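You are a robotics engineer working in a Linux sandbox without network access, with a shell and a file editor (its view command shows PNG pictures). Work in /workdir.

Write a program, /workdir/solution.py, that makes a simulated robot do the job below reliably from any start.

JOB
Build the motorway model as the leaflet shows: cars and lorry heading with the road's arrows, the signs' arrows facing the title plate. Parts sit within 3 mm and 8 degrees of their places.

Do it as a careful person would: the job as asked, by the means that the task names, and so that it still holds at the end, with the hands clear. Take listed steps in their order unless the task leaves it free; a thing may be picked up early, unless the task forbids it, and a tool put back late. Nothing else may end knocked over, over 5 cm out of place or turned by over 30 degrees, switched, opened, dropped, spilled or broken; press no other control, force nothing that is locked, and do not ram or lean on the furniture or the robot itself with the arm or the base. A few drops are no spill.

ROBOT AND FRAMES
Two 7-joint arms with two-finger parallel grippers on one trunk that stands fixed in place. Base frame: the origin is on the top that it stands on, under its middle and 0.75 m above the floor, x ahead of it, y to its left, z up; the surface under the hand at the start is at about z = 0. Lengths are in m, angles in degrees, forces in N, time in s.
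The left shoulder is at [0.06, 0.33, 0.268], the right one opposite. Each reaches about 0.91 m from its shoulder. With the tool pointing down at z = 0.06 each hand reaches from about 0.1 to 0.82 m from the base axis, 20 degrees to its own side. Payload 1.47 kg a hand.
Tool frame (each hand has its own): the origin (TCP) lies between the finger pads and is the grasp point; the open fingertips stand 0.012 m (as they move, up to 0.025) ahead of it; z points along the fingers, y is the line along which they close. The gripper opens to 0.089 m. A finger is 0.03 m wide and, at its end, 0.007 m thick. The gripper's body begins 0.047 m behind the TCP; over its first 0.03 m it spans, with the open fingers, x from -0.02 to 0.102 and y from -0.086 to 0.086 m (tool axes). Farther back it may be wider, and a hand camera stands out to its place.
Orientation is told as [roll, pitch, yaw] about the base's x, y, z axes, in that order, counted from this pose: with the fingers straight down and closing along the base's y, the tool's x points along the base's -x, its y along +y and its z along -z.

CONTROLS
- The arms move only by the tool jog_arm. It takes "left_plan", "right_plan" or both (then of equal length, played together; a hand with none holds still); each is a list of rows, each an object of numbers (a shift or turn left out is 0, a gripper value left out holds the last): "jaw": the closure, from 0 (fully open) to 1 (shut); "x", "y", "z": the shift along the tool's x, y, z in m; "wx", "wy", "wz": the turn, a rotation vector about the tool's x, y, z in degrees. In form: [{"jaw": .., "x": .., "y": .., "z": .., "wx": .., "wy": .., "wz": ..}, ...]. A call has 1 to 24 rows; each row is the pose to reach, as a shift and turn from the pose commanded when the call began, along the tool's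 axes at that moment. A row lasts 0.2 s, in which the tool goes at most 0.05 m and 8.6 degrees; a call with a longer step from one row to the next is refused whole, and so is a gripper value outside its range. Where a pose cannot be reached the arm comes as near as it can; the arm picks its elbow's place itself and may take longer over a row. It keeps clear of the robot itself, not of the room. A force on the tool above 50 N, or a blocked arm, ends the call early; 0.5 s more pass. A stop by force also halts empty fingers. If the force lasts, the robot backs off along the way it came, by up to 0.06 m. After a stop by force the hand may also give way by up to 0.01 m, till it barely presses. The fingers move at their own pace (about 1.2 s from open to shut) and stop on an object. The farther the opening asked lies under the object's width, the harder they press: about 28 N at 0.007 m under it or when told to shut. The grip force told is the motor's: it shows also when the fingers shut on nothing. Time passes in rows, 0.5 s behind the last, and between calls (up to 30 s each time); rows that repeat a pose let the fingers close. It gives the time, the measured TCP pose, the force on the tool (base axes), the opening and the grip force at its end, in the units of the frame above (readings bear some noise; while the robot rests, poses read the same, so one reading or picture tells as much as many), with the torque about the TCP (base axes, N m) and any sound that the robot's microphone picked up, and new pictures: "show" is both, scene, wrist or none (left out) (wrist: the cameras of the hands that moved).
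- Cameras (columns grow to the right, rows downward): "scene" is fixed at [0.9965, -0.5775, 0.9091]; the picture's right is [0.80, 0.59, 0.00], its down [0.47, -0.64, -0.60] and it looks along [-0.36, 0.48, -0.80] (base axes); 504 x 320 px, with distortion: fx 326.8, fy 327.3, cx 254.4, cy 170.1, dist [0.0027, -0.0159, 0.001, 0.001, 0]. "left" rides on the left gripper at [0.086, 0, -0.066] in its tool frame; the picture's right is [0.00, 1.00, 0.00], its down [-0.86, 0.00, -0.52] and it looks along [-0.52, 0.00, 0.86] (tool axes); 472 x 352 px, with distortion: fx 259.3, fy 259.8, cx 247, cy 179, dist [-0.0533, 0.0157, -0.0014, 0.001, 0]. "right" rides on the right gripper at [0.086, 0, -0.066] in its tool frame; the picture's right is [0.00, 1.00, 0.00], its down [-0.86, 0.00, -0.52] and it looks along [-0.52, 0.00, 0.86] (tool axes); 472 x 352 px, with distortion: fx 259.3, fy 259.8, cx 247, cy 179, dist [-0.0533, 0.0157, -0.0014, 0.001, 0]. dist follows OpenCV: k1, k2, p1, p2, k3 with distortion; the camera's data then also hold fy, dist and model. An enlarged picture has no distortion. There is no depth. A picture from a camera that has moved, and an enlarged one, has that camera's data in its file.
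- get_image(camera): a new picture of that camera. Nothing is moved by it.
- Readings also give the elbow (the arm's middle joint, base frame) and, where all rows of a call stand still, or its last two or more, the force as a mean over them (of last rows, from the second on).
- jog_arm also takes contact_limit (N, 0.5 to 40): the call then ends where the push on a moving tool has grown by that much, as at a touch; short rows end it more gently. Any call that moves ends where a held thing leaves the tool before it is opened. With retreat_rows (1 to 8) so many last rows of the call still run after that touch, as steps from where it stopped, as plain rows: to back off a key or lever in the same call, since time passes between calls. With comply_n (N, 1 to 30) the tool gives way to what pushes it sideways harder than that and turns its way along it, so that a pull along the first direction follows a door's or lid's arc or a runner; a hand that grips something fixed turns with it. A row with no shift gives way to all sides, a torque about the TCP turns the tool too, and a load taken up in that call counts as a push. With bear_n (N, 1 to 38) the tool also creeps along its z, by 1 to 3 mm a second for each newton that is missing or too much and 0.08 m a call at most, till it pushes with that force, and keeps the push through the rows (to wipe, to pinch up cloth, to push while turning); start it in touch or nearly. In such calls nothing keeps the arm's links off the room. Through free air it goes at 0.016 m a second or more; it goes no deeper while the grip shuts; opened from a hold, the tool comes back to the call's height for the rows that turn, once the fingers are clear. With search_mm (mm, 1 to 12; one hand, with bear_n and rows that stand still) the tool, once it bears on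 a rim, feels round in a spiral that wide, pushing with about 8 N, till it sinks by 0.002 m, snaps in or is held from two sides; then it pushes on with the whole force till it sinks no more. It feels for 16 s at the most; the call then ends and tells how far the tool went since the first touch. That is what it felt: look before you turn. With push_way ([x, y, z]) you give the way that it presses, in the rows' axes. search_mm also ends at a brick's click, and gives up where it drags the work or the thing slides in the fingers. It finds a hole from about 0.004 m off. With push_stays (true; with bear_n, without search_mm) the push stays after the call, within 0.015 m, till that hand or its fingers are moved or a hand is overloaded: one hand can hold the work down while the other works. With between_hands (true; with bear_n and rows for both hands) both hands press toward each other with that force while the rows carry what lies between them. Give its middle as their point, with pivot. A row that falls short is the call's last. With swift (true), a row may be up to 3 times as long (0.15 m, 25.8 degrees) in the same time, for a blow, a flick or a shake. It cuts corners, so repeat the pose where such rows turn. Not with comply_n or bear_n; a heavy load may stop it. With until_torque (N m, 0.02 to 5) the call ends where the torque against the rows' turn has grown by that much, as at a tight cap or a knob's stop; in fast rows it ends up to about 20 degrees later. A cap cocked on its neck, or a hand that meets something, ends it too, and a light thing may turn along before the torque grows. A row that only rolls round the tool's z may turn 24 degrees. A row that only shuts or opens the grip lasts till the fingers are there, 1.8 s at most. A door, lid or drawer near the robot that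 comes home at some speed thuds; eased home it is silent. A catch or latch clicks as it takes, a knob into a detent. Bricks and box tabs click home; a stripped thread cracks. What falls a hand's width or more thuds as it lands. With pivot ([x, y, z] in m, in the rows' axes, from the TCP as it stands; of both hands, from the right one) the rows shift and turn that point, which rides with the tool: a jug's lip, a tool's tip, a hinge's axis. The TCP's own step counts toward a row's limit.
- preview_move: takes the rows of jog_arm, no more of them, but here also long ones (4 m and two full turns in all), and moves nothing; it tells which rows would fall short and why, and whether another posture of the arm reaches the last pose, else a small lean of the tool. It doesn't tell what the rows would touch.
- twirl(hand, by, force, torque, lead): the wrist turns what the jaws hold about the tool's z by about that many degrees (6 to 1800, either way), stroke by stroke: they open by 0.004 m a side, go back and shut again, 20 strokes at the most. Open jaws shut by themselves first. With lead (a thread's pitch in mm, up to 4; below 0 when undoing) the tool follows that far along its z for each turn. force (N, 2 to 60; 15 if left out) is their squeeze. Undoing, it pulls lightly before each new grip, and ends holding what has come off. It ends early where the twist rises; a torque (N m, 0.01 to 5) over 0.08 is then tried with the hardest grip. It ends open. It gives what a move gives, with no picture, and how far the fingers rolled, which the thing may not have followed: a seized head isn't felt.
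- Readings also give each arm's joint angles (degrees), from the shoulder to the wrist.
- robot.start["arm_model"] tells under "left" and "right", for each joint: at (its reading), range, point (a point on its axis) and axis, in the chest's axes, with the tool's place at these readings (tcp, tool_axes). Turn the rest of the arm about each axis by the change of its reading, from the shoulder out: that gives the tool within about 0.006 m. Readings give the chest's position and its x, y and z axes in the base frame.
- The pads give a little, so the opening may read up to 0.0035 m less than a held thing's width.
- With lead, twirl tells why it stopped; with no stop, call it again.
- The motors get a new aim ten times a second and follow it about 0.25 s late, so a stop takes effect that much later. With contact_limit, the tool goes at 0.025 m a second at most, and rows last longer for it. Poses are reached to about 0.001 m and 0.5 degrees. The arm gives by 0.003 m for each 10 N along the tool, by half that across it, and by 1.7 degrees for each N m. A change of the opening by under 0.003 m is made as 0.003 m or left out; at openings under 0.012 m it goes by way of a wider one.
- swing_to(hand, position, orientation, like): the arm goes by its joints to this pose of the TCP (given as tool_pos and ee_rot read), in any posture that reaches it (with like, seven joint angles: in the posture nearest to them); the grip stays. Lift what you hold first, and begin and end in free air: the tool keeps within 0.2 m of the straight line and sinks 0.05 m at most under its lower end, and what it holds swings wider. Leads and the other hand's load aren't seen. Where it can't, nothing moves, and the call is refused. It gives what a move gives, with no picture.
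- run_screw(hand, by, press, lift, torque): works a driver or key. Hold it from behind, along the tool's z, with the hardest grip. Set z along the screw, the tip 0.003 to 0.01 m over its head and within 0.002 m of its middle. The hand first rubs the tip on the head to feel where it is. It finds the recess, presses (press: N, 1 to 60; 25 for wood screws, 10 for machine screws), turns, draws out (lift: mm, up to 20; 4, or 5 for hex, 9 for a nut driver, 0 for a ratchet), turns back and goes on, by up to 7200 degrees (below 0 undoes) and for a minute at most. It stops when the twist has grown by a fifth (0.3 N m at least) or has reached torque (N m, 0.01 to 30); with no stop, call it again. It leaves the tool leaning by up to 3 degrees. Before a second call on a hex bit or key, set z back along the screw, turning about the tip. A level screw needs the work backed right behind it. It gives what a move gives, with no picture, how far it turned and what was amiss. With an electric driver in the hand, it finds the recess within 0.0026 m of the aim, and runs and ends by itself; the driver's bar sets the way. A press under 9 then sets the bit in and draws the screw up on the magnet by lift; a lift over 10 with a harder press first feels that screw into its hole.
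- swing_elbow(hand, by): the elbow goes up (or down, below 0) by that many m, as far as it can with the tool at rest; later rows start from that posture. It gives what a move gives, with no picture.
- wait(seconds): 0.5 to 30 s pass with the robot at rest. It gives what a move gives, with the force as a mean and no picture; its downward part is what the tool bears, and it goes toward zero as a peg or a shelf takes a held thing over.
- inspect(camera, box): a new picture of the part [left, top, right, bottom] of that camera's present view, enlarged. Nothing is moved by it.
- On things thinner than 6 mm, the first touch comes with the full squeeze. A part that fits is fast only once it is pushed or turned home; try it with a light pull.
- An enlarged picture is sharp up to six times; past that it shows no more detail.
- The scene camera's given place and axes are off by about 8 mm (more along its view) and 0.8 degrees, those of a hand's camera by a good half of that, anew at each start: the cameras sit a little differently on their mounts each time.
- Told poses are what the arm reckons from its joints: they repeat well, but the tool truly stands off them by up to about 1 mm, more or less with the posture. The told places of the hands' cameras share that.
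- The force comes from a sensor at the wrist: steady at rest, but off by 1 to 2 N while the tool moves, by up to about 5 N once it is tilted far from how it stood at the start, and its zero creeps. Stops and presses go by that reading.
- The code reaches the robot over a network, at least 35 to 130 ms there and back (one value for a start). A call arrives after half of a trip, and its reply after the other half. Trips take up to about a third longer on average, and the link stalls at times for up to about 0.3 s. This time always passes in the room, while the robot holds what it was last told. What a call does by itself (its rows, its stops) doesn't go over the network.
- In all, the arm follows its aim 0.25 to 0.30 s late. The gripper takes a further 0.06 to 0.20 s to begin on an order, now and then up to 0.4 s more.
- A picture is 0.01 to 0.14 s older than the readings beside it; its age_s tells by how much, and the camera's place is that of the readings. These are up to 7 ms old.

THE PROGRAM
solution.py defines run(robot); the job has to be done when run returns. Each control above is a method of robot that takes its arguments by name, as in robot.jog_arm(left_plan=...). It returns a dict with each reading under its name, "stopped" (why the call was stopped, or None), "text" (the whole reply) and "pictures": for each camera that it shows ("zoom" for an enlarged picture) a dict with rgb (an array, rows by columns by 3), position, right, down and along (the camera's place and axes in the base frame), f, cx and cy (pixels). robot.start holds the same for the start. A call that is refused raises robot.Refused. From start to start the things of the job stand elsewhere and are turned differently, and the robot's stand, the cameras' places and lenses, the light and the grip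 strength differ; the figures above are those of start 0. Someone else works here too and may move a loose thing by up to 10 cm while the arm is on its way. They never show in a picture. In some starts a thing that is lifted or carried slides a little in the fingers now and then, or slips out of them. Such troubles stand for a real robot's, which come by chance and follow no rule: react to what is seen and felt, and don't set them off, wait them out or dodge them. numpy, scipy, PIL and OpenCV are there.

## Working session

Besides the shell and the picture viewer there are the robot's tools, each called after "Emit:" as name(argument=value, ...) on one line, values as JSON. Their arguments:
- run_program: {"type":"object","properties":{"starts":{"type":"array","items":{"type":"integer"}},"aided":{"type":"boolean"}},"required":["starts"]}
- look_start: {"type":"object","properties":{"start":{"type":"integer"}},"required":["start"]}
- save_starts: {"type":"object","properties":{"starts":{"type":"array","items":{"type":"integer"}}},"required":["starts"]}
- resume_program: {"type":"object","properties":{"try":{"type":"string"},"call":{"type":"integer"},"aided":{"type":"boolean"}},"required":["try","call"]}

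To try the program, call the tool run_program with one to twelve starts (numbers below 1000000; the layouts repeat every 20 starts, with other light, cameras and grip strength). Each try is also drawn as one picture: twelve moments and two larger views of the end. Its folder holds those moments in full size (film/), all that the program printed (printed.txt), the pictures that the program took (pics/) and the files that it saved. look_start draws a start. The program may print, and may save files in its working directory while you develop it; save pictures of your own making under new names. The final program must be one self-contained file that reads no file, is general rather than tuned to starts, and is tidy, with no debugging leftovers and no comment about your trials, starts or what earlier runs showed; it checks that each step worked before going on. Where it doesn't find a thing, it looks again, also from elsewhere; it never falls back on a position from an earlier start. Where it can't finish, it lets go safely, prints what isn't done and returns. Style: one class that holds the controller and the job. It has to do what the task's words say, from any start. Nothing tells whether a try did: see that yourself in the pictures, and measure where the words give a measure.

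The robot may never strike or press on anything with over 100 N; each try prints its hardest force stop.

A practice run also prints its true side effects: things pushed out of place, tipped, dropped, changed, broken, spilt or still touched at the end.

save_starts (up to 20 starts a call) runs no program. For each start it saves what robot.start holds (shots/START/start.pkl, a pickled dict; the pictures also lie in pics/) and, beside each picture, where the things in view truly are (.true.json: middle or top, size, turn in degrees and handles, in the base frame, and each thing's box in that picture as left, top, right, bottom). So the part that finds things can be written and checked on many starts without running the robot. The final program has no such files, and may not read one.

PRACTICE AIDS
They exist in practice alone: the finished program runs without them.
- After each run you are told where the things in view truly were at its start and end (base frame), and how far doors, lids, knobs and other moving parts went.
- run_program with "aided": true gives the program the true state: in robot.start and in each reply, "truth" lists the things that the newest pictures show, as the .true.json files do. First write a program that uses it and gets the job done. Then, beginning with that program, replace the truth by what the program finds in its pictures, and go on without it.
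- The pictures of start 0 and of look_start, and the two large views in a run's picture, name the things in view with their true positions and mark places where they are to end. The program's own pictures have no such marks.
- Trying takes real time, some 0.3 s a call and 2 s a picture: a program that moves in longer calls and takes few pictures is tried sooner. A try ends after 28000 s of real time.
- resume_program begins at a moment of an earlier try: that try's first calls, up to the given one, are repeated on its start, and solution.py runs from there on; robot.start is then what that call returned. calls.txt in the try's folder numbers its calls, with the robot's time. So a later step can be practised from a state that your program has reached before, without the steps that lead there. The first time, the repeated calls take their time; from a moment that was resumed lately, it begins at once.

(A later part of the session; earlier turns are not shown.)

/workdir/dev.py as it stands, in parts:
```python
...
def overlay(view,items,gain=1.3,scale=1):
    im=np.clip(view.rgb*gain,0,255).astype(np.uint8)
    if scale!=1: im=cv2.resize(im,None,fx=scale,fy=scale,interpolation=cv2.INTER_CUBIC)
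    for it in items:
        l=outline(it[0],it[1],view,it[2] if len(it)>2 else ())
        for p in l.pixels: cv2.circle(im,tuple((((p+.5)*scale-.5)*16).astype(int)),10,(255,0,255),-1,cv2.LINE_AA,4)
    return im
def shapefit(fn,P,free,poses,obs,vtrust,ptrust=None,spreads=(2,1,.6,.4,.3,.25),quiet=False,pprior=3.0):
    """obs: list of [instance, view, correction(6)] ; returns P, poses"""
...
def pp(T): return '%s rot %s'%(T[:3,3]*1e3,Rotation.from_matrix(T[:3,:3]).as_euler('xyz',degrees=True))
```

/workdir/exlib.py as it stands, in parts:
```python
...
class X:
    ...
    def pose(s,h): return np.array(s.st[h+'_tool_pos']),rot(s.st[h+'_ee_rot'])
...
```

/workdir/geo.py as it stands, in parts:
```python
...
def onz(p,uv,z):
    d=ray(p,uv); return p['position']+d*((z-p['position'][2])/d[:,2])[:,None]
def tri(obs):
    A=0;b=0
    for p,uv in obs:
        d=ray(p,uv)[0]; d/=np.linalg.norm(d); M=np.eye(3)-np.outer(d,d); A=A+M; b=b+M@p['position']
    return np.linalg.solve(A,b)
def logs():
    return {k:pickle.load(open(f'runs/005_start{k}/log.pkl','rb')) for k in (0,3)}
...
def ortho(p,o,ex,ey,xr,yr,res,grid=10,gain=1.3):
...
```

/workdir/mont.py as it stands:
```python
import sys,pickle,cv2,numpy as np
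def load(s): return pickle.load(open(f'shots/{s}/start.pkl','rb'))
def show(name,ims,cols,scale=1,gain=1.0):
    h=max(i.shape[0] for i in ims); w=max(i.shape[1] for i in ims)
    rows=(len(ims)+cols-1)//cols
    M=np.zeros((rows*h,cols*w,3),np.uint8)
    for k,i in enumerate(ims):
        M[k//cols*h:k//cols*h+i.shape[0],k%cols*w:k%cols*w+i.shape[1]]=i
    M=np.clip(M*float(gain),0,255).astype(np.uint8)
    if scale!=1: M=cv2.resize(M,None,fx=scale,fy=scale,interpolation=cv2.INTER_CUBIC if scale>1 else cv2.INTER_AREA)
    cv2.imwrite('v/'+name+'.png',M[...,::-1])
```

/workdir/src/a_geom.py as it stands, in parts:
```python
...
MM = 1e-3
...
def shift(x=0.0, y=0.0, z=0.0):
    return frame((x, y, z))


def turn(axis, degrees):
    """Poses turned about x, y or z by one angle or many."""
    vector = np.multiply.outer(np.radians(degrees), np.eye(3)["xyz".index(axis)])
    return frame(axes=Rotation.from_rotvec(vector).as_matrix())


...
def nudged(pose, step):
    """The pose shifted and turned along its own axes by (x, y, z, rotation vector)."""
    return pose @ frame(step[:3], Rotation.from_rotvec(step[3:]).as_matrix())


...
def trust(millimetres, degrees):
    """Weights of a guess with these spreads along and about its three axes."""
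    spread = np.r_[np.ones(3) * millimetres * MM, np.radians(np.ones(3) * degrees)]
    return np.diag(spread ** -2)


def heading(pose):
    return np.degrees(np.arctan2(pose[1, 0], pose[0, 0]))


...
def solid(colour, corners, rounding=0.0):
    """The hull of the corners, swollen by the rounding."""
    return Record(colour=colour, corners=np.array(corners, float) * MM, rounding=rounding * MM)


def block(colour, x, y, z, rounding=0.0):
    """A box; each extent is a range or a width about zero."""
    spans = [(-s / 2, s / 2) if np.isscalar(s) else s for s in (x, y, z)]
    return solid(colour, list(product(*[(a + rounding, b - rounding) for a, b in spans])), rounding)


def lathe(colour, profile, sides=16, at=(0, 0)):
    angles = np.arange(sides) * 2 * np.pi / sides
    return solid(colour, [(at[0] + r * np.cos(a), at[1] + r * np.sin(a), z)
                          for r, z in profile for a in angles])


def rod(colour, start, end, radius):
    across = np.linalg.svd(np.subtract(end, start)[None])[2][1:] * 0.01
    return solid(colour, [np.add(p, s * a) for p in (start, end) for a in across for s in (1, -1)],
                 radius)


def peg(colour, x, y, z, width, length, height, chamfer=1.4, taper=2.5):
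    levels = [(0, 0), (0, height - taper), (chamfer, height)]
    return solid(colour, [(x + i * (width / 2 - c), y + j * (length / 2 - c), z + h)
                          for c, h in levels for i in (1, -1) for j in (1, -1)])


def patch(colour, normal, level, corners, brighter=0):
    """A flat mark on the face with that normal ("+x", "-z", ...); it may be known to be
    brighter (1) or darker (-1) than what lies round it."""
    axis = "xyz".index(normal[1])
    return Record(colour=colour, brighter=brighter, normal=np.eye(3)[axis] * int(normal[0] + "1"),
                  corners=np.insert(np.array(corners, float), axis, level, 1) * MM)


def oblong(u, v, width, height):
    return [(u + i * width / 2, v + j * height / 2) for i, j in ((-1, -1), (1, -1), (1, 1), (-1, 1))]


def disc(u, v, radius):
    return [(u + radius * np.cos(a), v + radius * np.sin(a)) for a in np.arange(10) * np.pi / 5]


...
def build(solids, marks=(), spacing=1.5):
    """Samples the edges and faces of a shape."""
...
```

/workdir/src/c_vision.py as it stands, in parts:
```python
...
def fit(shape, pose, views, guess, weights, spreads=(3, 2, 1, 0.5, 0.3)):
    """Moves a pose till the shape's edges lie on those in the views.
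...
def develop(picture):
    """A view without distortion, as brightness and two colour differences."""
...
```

View /workdir/v/a.png

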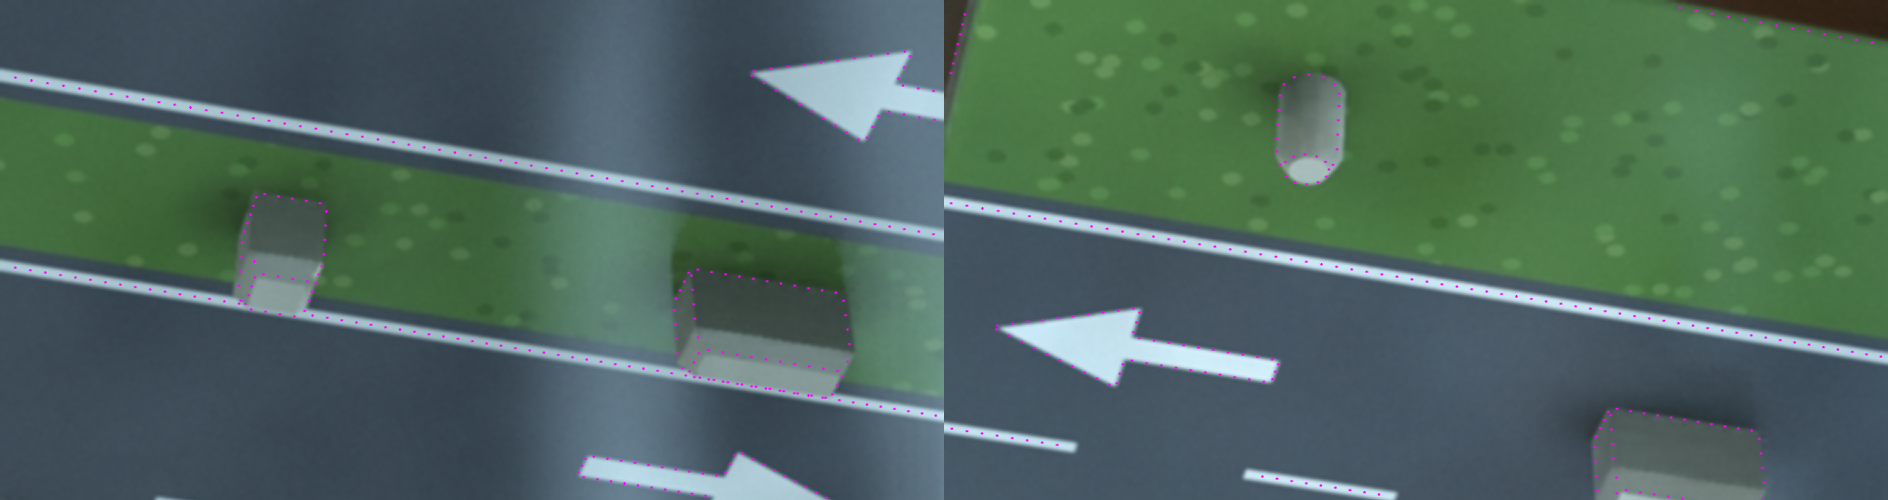

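```bash
cd /workdir
cat >> dev.py <<'E'
_L=None
def calview(k,i):
    global _L
    _L=_L or logs(); e=_L[k][i]; v=develop(e['pic']); C=pickle.load(open('/workdir/cal.pkl','rb')).get((k,e['cam']),np.eye(4)); v.pose=v.told@C
    v.pic=dict(e['pic'],position=v.pose[:3,3],right=v.pose[:3,0],down=v.pose[:3,1],along=v.pose[:3,2]); return v
E
python3 -c "
from dev import *
V=lambda k,i: calview(k,i).pic
def side(k,i,c,yaw,off,xr,yr,res,g=5):
    a=np.radians(yaw); ex=np.array([np.cos(a),np.sin(a),0]); ey=np.array([-ex[1],ex[0],0])
    return ortho(V(k,i),np.array(c)+ey*off*1e-3,ex,[0,0,1],xr,yr,res,g)
print(tri([(V(0,34),(593-472,518-352)),(V(0,36),(1680-1416,521-352))]),onz(V(0,37),[(41,731-704),(420,835-704),(121,754-704),(241,788-704),(352,818-704)],.022),onz(V(0,37),[(121,754-704),(241,788-704),(352,818-704)],.03))
print(tri([(V(0,39),(1033-944,836-704)),(V(0,41),(128,1360-1056))]),tri([(V(0,39),(1313-944,1020-704)),(V(0,41),(128,1360-1056))]),onz(V(0,39),[(1033-944,833-704),(1313-944,1020-704)],.048))
print('green',onz(V(0,43),[(1092-944,1338-1056),(1310-944,1350-1056)],.048),'blue',onz(V(0,45),[(1562-1416,1327-1056),(1782-1416,1350-1056)],.048))
ims=[side(0,7,[.61,.18,.006],-78,-9,(-28,28),(-4,30),.12),side(0,21,[.459,.512,0],134,11,(-50,50),(-5,45),.21,10),
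 side(3,20,[.597,-.315,.006],151,0,(-35,35),(-5,100),.22,10),side(3,15,[.585,-.492,0],-117,6,(-25,25),(-5,100),.22,10)]
show('a',ims,4,1)
"
```

```text
[ 0.405 -0.44   0.024] [[ 0.406 -0.44   0.022]
 [ 0.386 -0.22   0.022]
 [ 0.402 -0.397  0.022]
 [ 0.397 -0.329  0.022]
 [ 0.39  -0.263  0.022]] [[ 0.402 -0.396  0.03 ]
 [ 0.396 -0.33   0.03 ]
 [ 0.39  -0.265  0.03 ]]
[ 0.463 -0.184  0.059] [ 0.471 -0.157  0.05 ] [[ 0.446 -0.199  0.048]
 [ 0.472 -0.156  0.048]]
green [[ 0.478 -0.354  0.048]
 [ 0.43  -0.366  0.048]] blue [[ 0.546 -0.404  0.048]
 [ 0.497 -0.412  0.048]]
```

View /workdir/v/a.png

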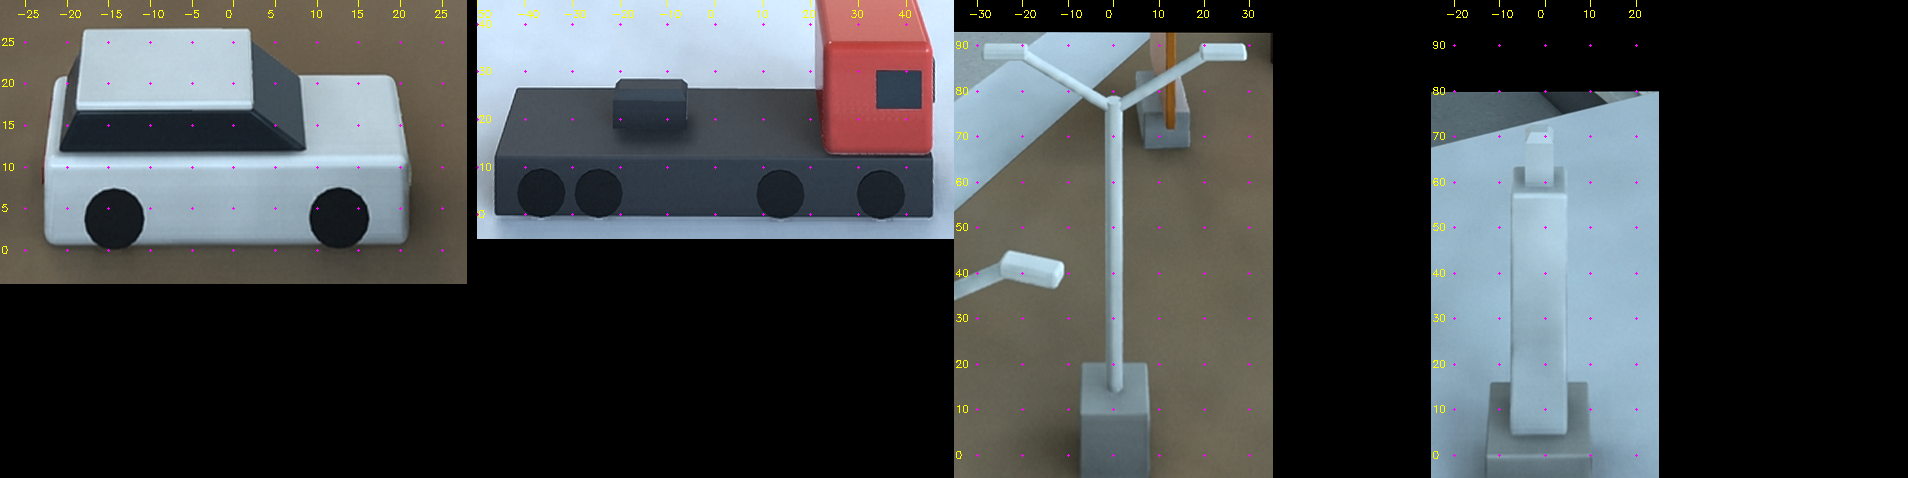

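```bash
cd /workdir; cat > fitparts.py <<'E'
from dev import *
import dev
_skin=skin; dev.skin=lambda b,h,s:_skin(b,h,0.02)
def car(p):
    w=p['w']/2
    cabin=[(s*a/2,y,z) for s in(1,-1) for a,y,z in[(p['cw'],p['f0'],p['h']),(p['cw'],p['b0'],p['h']),(p['cw2'],p['f1'],p['rz']),(p['cw2'],p['b1'],p['rz'])]]
    return build([block('w',p['w'],p['l'],(0,p['h']),p['r']),solid('dark',cabin),block('w',p['rw'],(p['b1'],p['f1']),(p['rz'],17),.3)],
      [patch('dark',n+'x',s*(w+p['wo']),disc(y,p['wz'],p['wr']),-1) for n,s in(('+',1),('-',-1)) for y in(p['wy'],-p['wy'])]+[patch('dark','-z',0,oblong(0,p['sy'],p['sw'],p['sl']))],1)
def lorry(p):
    w=p['w']/2
    return build([block('dark',p['w'],92,(0,p['h'])),block('red',p['cw'],(p['c0'],p['c1']),(p['cz'],p['H']),p['r']),peg('dark',0,p['py'],p['h'],6,16,p['ph'],1.4,3)],
      [patch('dark',n+'x',s*(w+.2),disc(p[y],5,5),-1) for n,s in(('+',1),('-',-1)) for y in('w1','w2','w3','w4')]+[patch('dark',n+'x',s*(p['cw']/2+.2),oblong(p['gy'],p['gz'],p['gl'],p['gh']),-1) for n,s in(('+',1),('-',-1))]+[patch('dark','+y',p['c1']+.2,oblong(0,p['fz'],p['fw'],p['fh']),-1)],1)
def cont(p): return build([block('b',p['w'],p['l'],(0,p['h']),p['r'])],[patch('dark','-z',0,oblong(0,p['sy'],p['sw'],p['sl']))],1)
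def hedge(p): return build([block('g',p['w'],p['l'],(0,p['h']),p['r'])],[],1)
def tree(p):
    a=np.radians([-75,-45,-15,15,45,75])
    return build([lathe('b',[(p['r'],0),(p['r'],p['h']),(p['r2'],p['h2'])]),rod('b',(0,0,p['h2']-2),(0,0,28),p['tr']),lathe('g',[(p['R']*np.cos(t),p['cz']+p['Rz']*np.sin(t)) for t in a],12)],[patch('dark','-z',0,disc(0,0,p['sr']))],1)
def post(p): return build([block('g',p['fw'],p['fw'],(0,p['fh']),p['fr']),block('g',p['w'],p['w'],(p['fh']-2,p['h']),p['r']),peg('g',0,0,p['h'],p['pw'],p['pw'],p['H']-p['h'],p['ch'],p['tp'])],[patch('dark','-z',0,oblong(0,0,p['sw'],p['sw']))],1)
def lamp(p): return build([block('g',p['fw'],p['fw'],(0,p['fh']),.4),rod('g',(0,0,p['fh']-2),(0,0,p['h']),p['r'])]+[q for s in(1,-1) for q in(rod('g',(0,0,p['a0']),(s*20,0,p['a1']),p['ar']),block('g',sorted((s*p['x0'],s*p['x1'])),p['hw'],(p['z0'],p['z1']),.8))],[],1)
def sign(p): return build([block('g',p['fl'],p['fw'],(0,p['fh']),.4),block('c',p['l'],p['t'],(p['z0'],p['z1']),.4)],[],1)
def beam(p):
    return build([block('g',p['l'],p['w'],(0,p['h']))]+[rod('w',(-p['l']/2+1,s*p['ry'],z),(p['l']/2-1,s*p['ry'],z),p['rr']) for s in(1,-1) for z in(p['z0'],p['z1'])]+[peg('w',p[k],0,p['h'],16,p['pw'],p['ph'],1.4,3) for k in('p1','p2','p3')],
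      [patch('dark','+z',p['h'],oblong(s*p['hx'],0,p['hw'],p['hw']),-1) for s in(1,-1)],1)
def at(c,yaw,mid,lie=np.eye(4)): return shift(*c)@turn('z',yaw)@lie@shift(0,0,-mid*MM)
J={
'car':(car,dict(w=18,l=44,h=10.5,r=1.5,cw=16,cw2=15,f0=9.5,b0=-20,f1=3,b1=-18,rz=16,rw=15.5,wo=.2,wz=3.7,wr=3.6,wy=13.5,sy=0,sw=6.6,sl=16.6),[([at([.61,.18,.0145],-168,8.5)],0,[6,7,8,9]),([at([.705,.067,.009],y,8.5,turn('y',t)) for y in(14,194) for t in(90,-90)],0,[10,11])]),
'lorry':(lorry,dict(w=22,h=12,cw=24,c0=23.5,c1=46,cz=12,H=36,r=1.5,py=-13,ph=8,w1=-36,w2=-24,w3=14,w4=35,gy=39,gz=26,gl=9.5,gh=8,fz=26,fw=20,fh=9),[([at([.459,.512,.018],44,18)],0,[20,21,22,23,24])]),
'cont':(cont,dict(w=23,l=61,h=26,r=.5,sy=0,sw=6.6,sl=16.6),[([at([.709,.288,.0115],y,13,turn('y',t)) for y in(-44,) for t in(90,-90)],0,[12,13,14])]),
'hedge':(hedge,dict(w=16,l=56,h=16,r=2),[([at([.439,.329,.014],-170,8)],0,[25,26])]),
'tree':(tree,dict(r=9.5,h=9,r2=4,h2=14,tr=2.8,R=16.5,Rz=16,cz=40,sr=3.3),[([at([.514,.334,.034],0,28)],0,[15,16]),([at([.626,.567,.015],y,28,turn('y',79)) for y in range(-110,-50,4)],0,[17,18,19])]),
'post':(post,dict(fw=22,fh=11,fr=.5,w=12,h=66,r=.8,pw=7,H=75,ch=1.4,tp=3,sw=7.6),[([at([.585,-.492,.0375],-117,37.5)],3,[14,15,16]),([at([.506,-.492,.009],y,37.5,turn('y',96)) for y in(-96,84,-6,174)],3,[17,18])]),
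'lamp':(lamp,dict(fw=15,fh=14,h=78,r=1.8,a0=77,a1=88,ar=1.4,x0=19,x1=29,hw=4.5,z0=87.5,z1=91),[([at([.597,-.315,.0515],151,45.5)],3,[19,20,21,22])]),
'sign':(sign,dict(fl=26,fw=13,fh=11,l=50,t=3,z0=11,z1=42),[([at([.459,-.1775,.006],y,0) for y in (55,58,61)],0,[39,40,41,42]),([at([.454,-.36,.006],14,0)],0,[43,44]),([at([.5215,-.408,.006],9,0)],0,[45,46])]),
'beam':(beam,dict(l=238,w=18,h=16,ry=9,rr=1,z0=1,z1=15.5,p1=-67,p2=0,p3=67,pw=7,ph=8,hx=110,hw=8),[([at([.396,-.33,.006],95.2,0)],0,[34,35,36,37,38])]),
}
if __name__=='__main__':
  ims=[]
  try: R=pickle.load(open('parts.pkl','rb'))
  except: R={}
  for nm in sys.argv[1:]:
    fn,P,inst=J[nm]; S=fn(P); poses={}; obs=[]; pt={}
    for n,(cands,k,ids) in enumerate(inst):
        vs=[calview(k,i) for i in ids]
        poses[n]=max((fit(S,g,[(v,()) for v in vs],g,trust(2,2),(2,2,1.5,1,.6)) for g in cands),key=lambda r:r.support).pose
        obs+=[[n,v,np.zeros(6)] for v in vs]
        if abs(cands[0][2,2])>.99: poses[n]=shift(*poses[n][:2,3],cands[0][2,3])@turn('z',heading(poses[n])); pt[n]=trust([3,3,.2],[.05,.05,3])
    print('==',nm); P,poses=shapefit(fn,P,list(P),poses,obs,trust(.25,.04),pt,spreads=(1.2,1,1,.8,.6,.5,.4,.3,.25,.2),pprior=1.0)
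    for n in poses: print('  ',pp(poses[n]))
    S=fn(P); R[nm]=(P,poses); ov=[overlay(v,[(S,nudged(poses[n],c))]) for n,v,c in obs]; ims+=[ov[1],ov[-1]]
  pickle.dump(R,open('parts.pkl','wb')); show('a',ims,5 if len(ims)>16 else 4,.8)
E
time python3 fitparts.py car lorry cont hedge tree post lamp sign beam
```

```text
== car
w=18.08(0.03), l=43.99(0.05), h=10.77(0.04), r=1.40(0.07), cw=15.25(0.10), cw2=15.50(0.08), f0=9.65(0.04), b0=-20.30(0.04), f1=3.21(0.03), b1=-18.25(0.04), rz=16.04(0.03), rw=16.33(0.06), wo=0.11(0.06), wz=3.75(0.04), wr=3.75(0.02), wy=13.51(0.03), sy=0.11(0.08), sw=7.21(0.12), sl=16.32(0.15)
support [0.942 0.887 0.926 0.787 0.907 0.804]
   [610.299 180.62    6.007] rot [  -0.014   -0.021 -167.586]
   [696.445  66.814   9.21 ] rot [-173.471  -88.538    1.569]
== lorry
w=24.00(0.03), h=12.05(0.03), cw=24.37(0.04), c0=22.88(0.05), c1=46.12(0.07), cz=11.96(0.11), H=36.08(0.10), r=2.75(0.24), py=-14.14(0.04), ph=8.35(0.04), w1=-36.05(0.07), w2=-24.06(0.08), w3=13.88(0.08), w4=34.86(0.08), gy=38.61(0.06), gz=26.90(0.05), gl=9.48(0.08), gh=8.08(0.07), fz=27.31(0.09), fw=20.87(0.09), fh=9.15(0.07)
support [0.819 0.795 0.834 0.81  0.781]
   [459.515 511.703   0.257] rot [ 0.003  0.008 44.431]
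== cont
w=22.67(0.22), l=61.61(0.13), h=26.05(0.10), r=0.41(0.31), sy=-0.03(0.21), sw=6.38(0.23), sl=16.40(0.40)
support [0.239 0.285 0.253]
   [700.707 298.044  11.088] rot [-119.008   88.165 -162.969]
== hedge
w=15.95(0.05), l=55.88(0.10), h=16.78(0.15), r=2.07(0.16)
support [0.993 0.97 ]
   [439.672 329.383   5.937] rot [   0.016   -0.002 -169.926]
== tree
r=9.63(0.02), h=8.78(0.04), r2=3.57(0.09), h2=13.97(0.06), tr=2.98(0.04), R=16.98(0.03), Rz=16.70(0.05), cz=39.78(0.06), sr=2.57(0.11)
support [0.531 0.411 0.624 0.582 0.519]
   [514.07  334.594   6.023] rot [-0.003  0.001 -0.601]
   [620.44  593.525   8.731] rot [-19.083  77.448 -95.631]
== post
fw=21.71(0.05), fh=12.49(0.09), fr=-0.26(0.16), w=12.09(0.03), h=66.06(0.13), r=1.08(0.10), pw=6.10(0.04), H=75.13(0.11), ch=1.23(0.04), tp=2.06(0.17), sw=7.59(0.10)
support [0.902 0.719 0.799 0.796 0.807]
   [ 585.628 -491.229   -0.091] rot [   0.052    0.036 -116.62 ]
   [ 510.269 -454.999   11.653] rot [-179.72    84.825   84.555]
== lamp
fw=14.92(0.04), fh=14.74(0.07), h=78.00(1.00), r=1.81(0.01), a0=75.95(0.12), a1=87.92(0.11), ar=1.24(0.02), x0=19.09(0.08), x1=29.00(0.09), hw=4.10(0.05), z0=87.36(0.11), z1=91.55(0.10)
support [0.941 0.849 0.805 0.866]
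   [ 597.065 -314.657    6.035] rot [ -0.023  -0.062 151.181]
== sign
fl=28.03(0.04), fw=15.08(0.03), fh=11.57(0.03), l=49.92(0.04), t=3.02(0.03), z0=12.04(0.03), z1=42.43(0.04)
support [0.94  0.676 0.571 0.736 0.691 0.719 0.907 0.757]
   [ 458.603 -177.414    6.474] rot [-0.011 -0.006 58.741]
   [ 456.832 -362.68     6.061] rot [-0.034 -0.027 12.804]
   [ 523.502 -410.464    6.183] rot [-0.05  -0.039  8.402]
== beam
l=239.43(0.22), w=18.45(0.17), h=15.37(0.07), ry=8.80(0.01), rr=1.10(0.01), z0=1.15(0.08), z1=16.44(0.08), p1=-67.20(0.11), p2=-0.15(0.15), p3=65.80(0.16), pw=8.09(0.06), ph=9.19(0.08), hx=110.09(0.13), hw=8.54(0.12)
support [0.456 0.362 0.234 0.545 0.368]
   [ 397.45  -329.689    6.107] rot [-0.055 -0.025 95.115]
real	0m11.185s
user	0m15.105s
sys	0m0.263s
```

View /workdir/v/a.png

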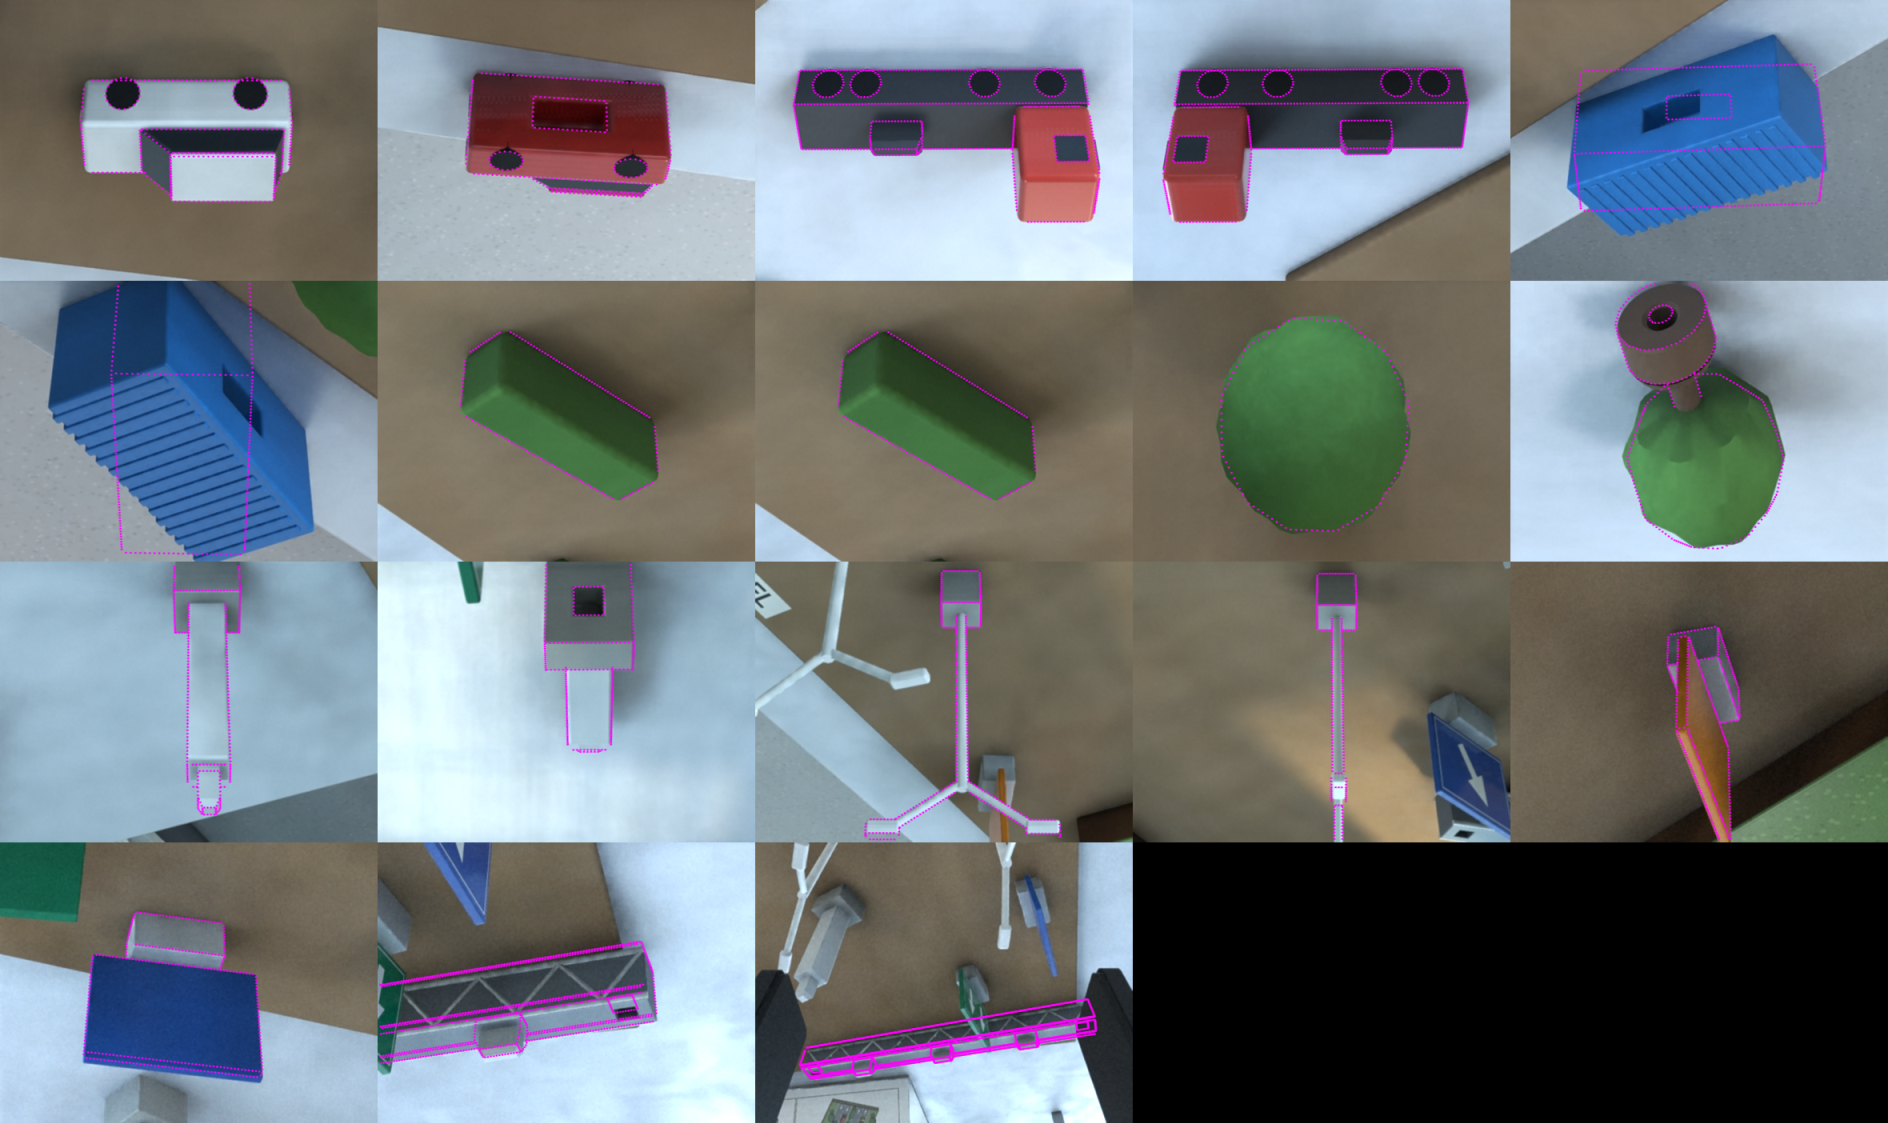

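```bash
cd /workdir; sed -i "s/for y in(-44,) for t in(90,-90)/for y in range(-30,-5,4) for t in(90,-90)/; s/h=16,ry=9,rr=1,z0=1,z1=15.5,p1=-67,p2=0,p3=67,pw=7,ph=8,hx=110,hw=8/h=20,ry=9,rr=1,z0=.5,z1=20,p1=-66,p2=0,p3=66,pw=7,ph=8,hx=110,hw=8/; s/l=238,w=18/l=240,w=18/; s/\[.396,-.33,.006\]/[.397,-.3297,.006]/; s/fw=22,fh=11,fr=.5,w=12,h=66,r=.8,pw=7,H=75,ch=1.4,tp=3/fw=22,fh=12,fr=.5,w=12,h=64,r=.8,pw=7,H=75,ch=1.4,tp=3/; s/fh=14,h=78,r=1.8,a0=77,a1=88,ar=1.4,x0=19,x1=29,hw=4.5,z0=87.5,z1=91/fh=14.5,h=77,r=1.8,a0=76,a1=88,ar=1.3,x0=19,x1=29,hw=4.1,z0=87,z1=90/" fitparts.py; python3 fitparts.py cont post beam lamp; python3 - <<'E'
from dev import *
import cv2
a=cv2.imread('v/a.png')[...,::-1]
# leaflet top view and gripper
L=logs()
p=pickle.load(open('runs/004_start0/log.pkl','rb'))[1]['pic']['rgb']
src=np.float32([[1003-661,263],[827-661,263],[827-661,88],[1003-661,88]])/1.4
H=cv2.getPerspectiveTransform(src,np.float32([[0,0],[520,0],[520,520],[0,520]]))
top=np.clip(cv2.warpPerspective(p,H,(520,520),flags=cv2.INTER_CUBIC)*1.8,0,255).astype(np.uint8)
g=[ortho(L[3][29]['pic'],[.45,-.15,.2],[-1,0,0],[0,0,1],(-70,120),(-30,110),.33,10,1.5),ortho(L[3][31]['pic'],[.45,-.15,.2],[-1,0,0],[0,0,1],(-90,90),(-30,110),.33,10,1.5),ortho(L[3][32]['pic'],[.45,-.15,.2],[-1,0,0],[0,0,1],(-95,95),(-30,110),.33,10,1.5)]
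show('b',g+[top,ortho(L[3][28]['pic'],[.45,-.15,.2],[-1,0,0],[0,0,1],(-130,160),(-30,230),.5,20,1.5),ortho(L[3][30]['pic'],[.45,-.15,.2],[-1,0,0],[0,0,1],(-140,140),(-30,230),.5,20,1.5)],3)
E
```

```text
== cont
w=23.14(0.07), l=60.80(0.09), h=25.79(0.06), r=0.31(0.10), sy=-0.02(0.05), sw=6.52(0.08), sl=16.70(0.10)
support [0.802 0.836 0.859]
   [696.679 292.089  11.662] rot [173.066  89.446 158.566]
== post
fw=21.81(0.05), fh=13.04(0.09), fr=1.26(0.17), w=12.15(0.03), h=64.01(0.11), r=1.13(0.10), pw=6.10(0.04), H=74.92(0.12), ch=1.22(0.04), tp=1.92(0.16), sw=7.55(0.08)
support [0.921 0.726 0.834 0.896 0.826]
   [ 585.742 -491.26    -0.01 ] rot [   0.06     0.034 -116.754]
   [ 510.213 -454.725   12.249] rot [173.895  84.133  78.26 ]
== beam
l=240.00(0.32), w=16.68(0.09), h=18.65(0.12), ry=8.22(0.01), rr=0.64(0.01), z0=-0.30(0.14), z1=18.65(0.13), p1=-66.22(0.16), p2=-0.28(0.18), p3=65.25(0.21), pw=6.97(0.05), ph=8.34(0.10), hx=111.03(0.16), hw=7.16(0.08)
support [0.569 0.345 0.506 0.633 0.569]
   [ 396.16  -329.12     5.776] rot [-0.041 -0.024 94.934]
== lamp
fw=14.92(0.04), fh=14.71(0.07), h=77.00(1.00), r=1.81(0.01), a0=76.02(0.12), a1=88.01(0.10), ar=1.24(0.02), x0=19.42(0.13), x1=29.01(0.08), hw=4.13(0.05), z0=87.48(0.11), z1=89.92(0.09)
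support [0.932 0.846 0.839 0.897]
   [ 597.076 -314.637    6.041] rot [ -0.028  -0.047 151.154]
```

View /workdir/v/a.png

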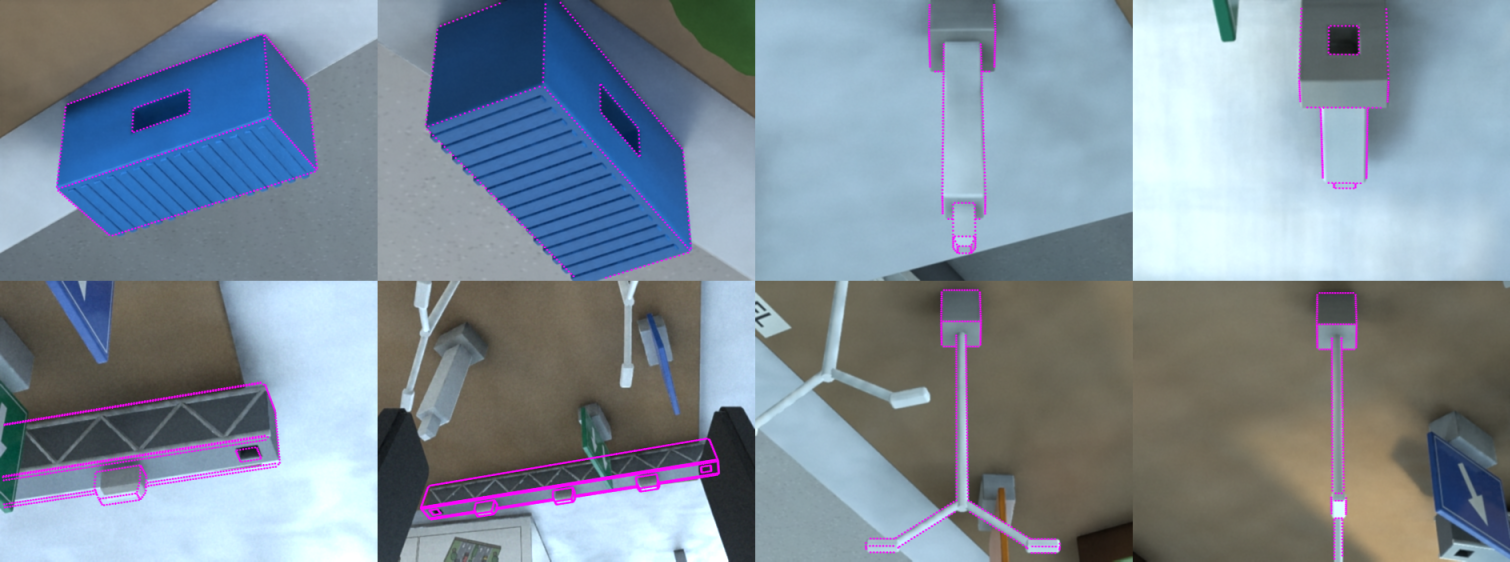

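View /workdir/v/b.png

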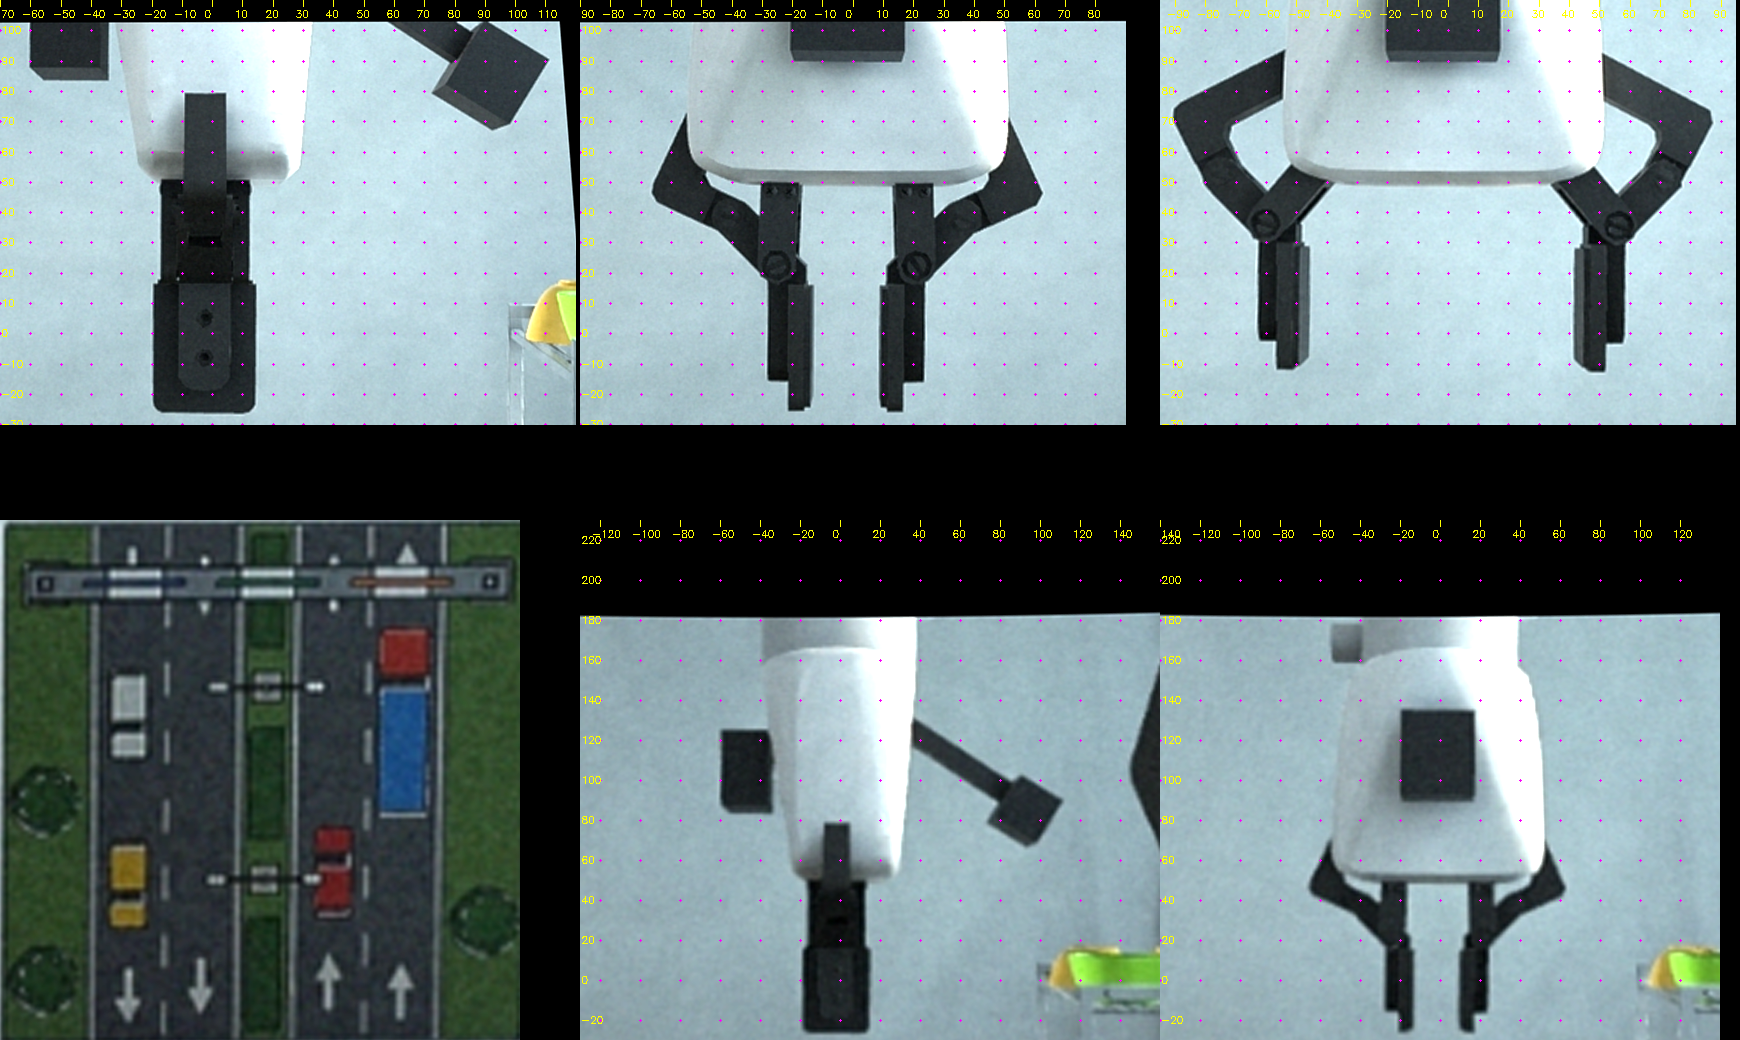

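```bash
cd /workdir; python3 - <<'E'
from dev import *
V=lambda k,i: calview(k,i).pic
a=np.radians(95.0); ex=np.array([np.cos(a),np.sin(a),0]); ey=np.array([-ex[1],ex[0],0]); o=np.array([.3966,-.3297,.006])
ims=[ortho(V(0,34),o+[0,0,.018],ex,ey,(-125,-50),(-15,15),.08,5),ortho(V(0,36),o+[0,0,.018],ex,ey,(-125,-50),(-15,15),.08,5),
ortho(V(0,35),o-ey*.0085,ex,[0,0,1],(-125,-50),(-4,26),.08,5),ortho(V(0,37),o+[0,0,.018],ex,ey,(50,125),(-15,15),.08,5)]
show('a',ims,2)
L=logs()
show('b',[L[3][27]['pic']['rgb'],L[3][25]['pic']['rgb'],L[3][23]['pic']['rgb'],L[0][27]['pic']['rgb'],L[0][29]['pic']['rgb'],L[3][33]['pic']['rgb']],3,1.3,1.3)
E
```

```text
(no output)
```

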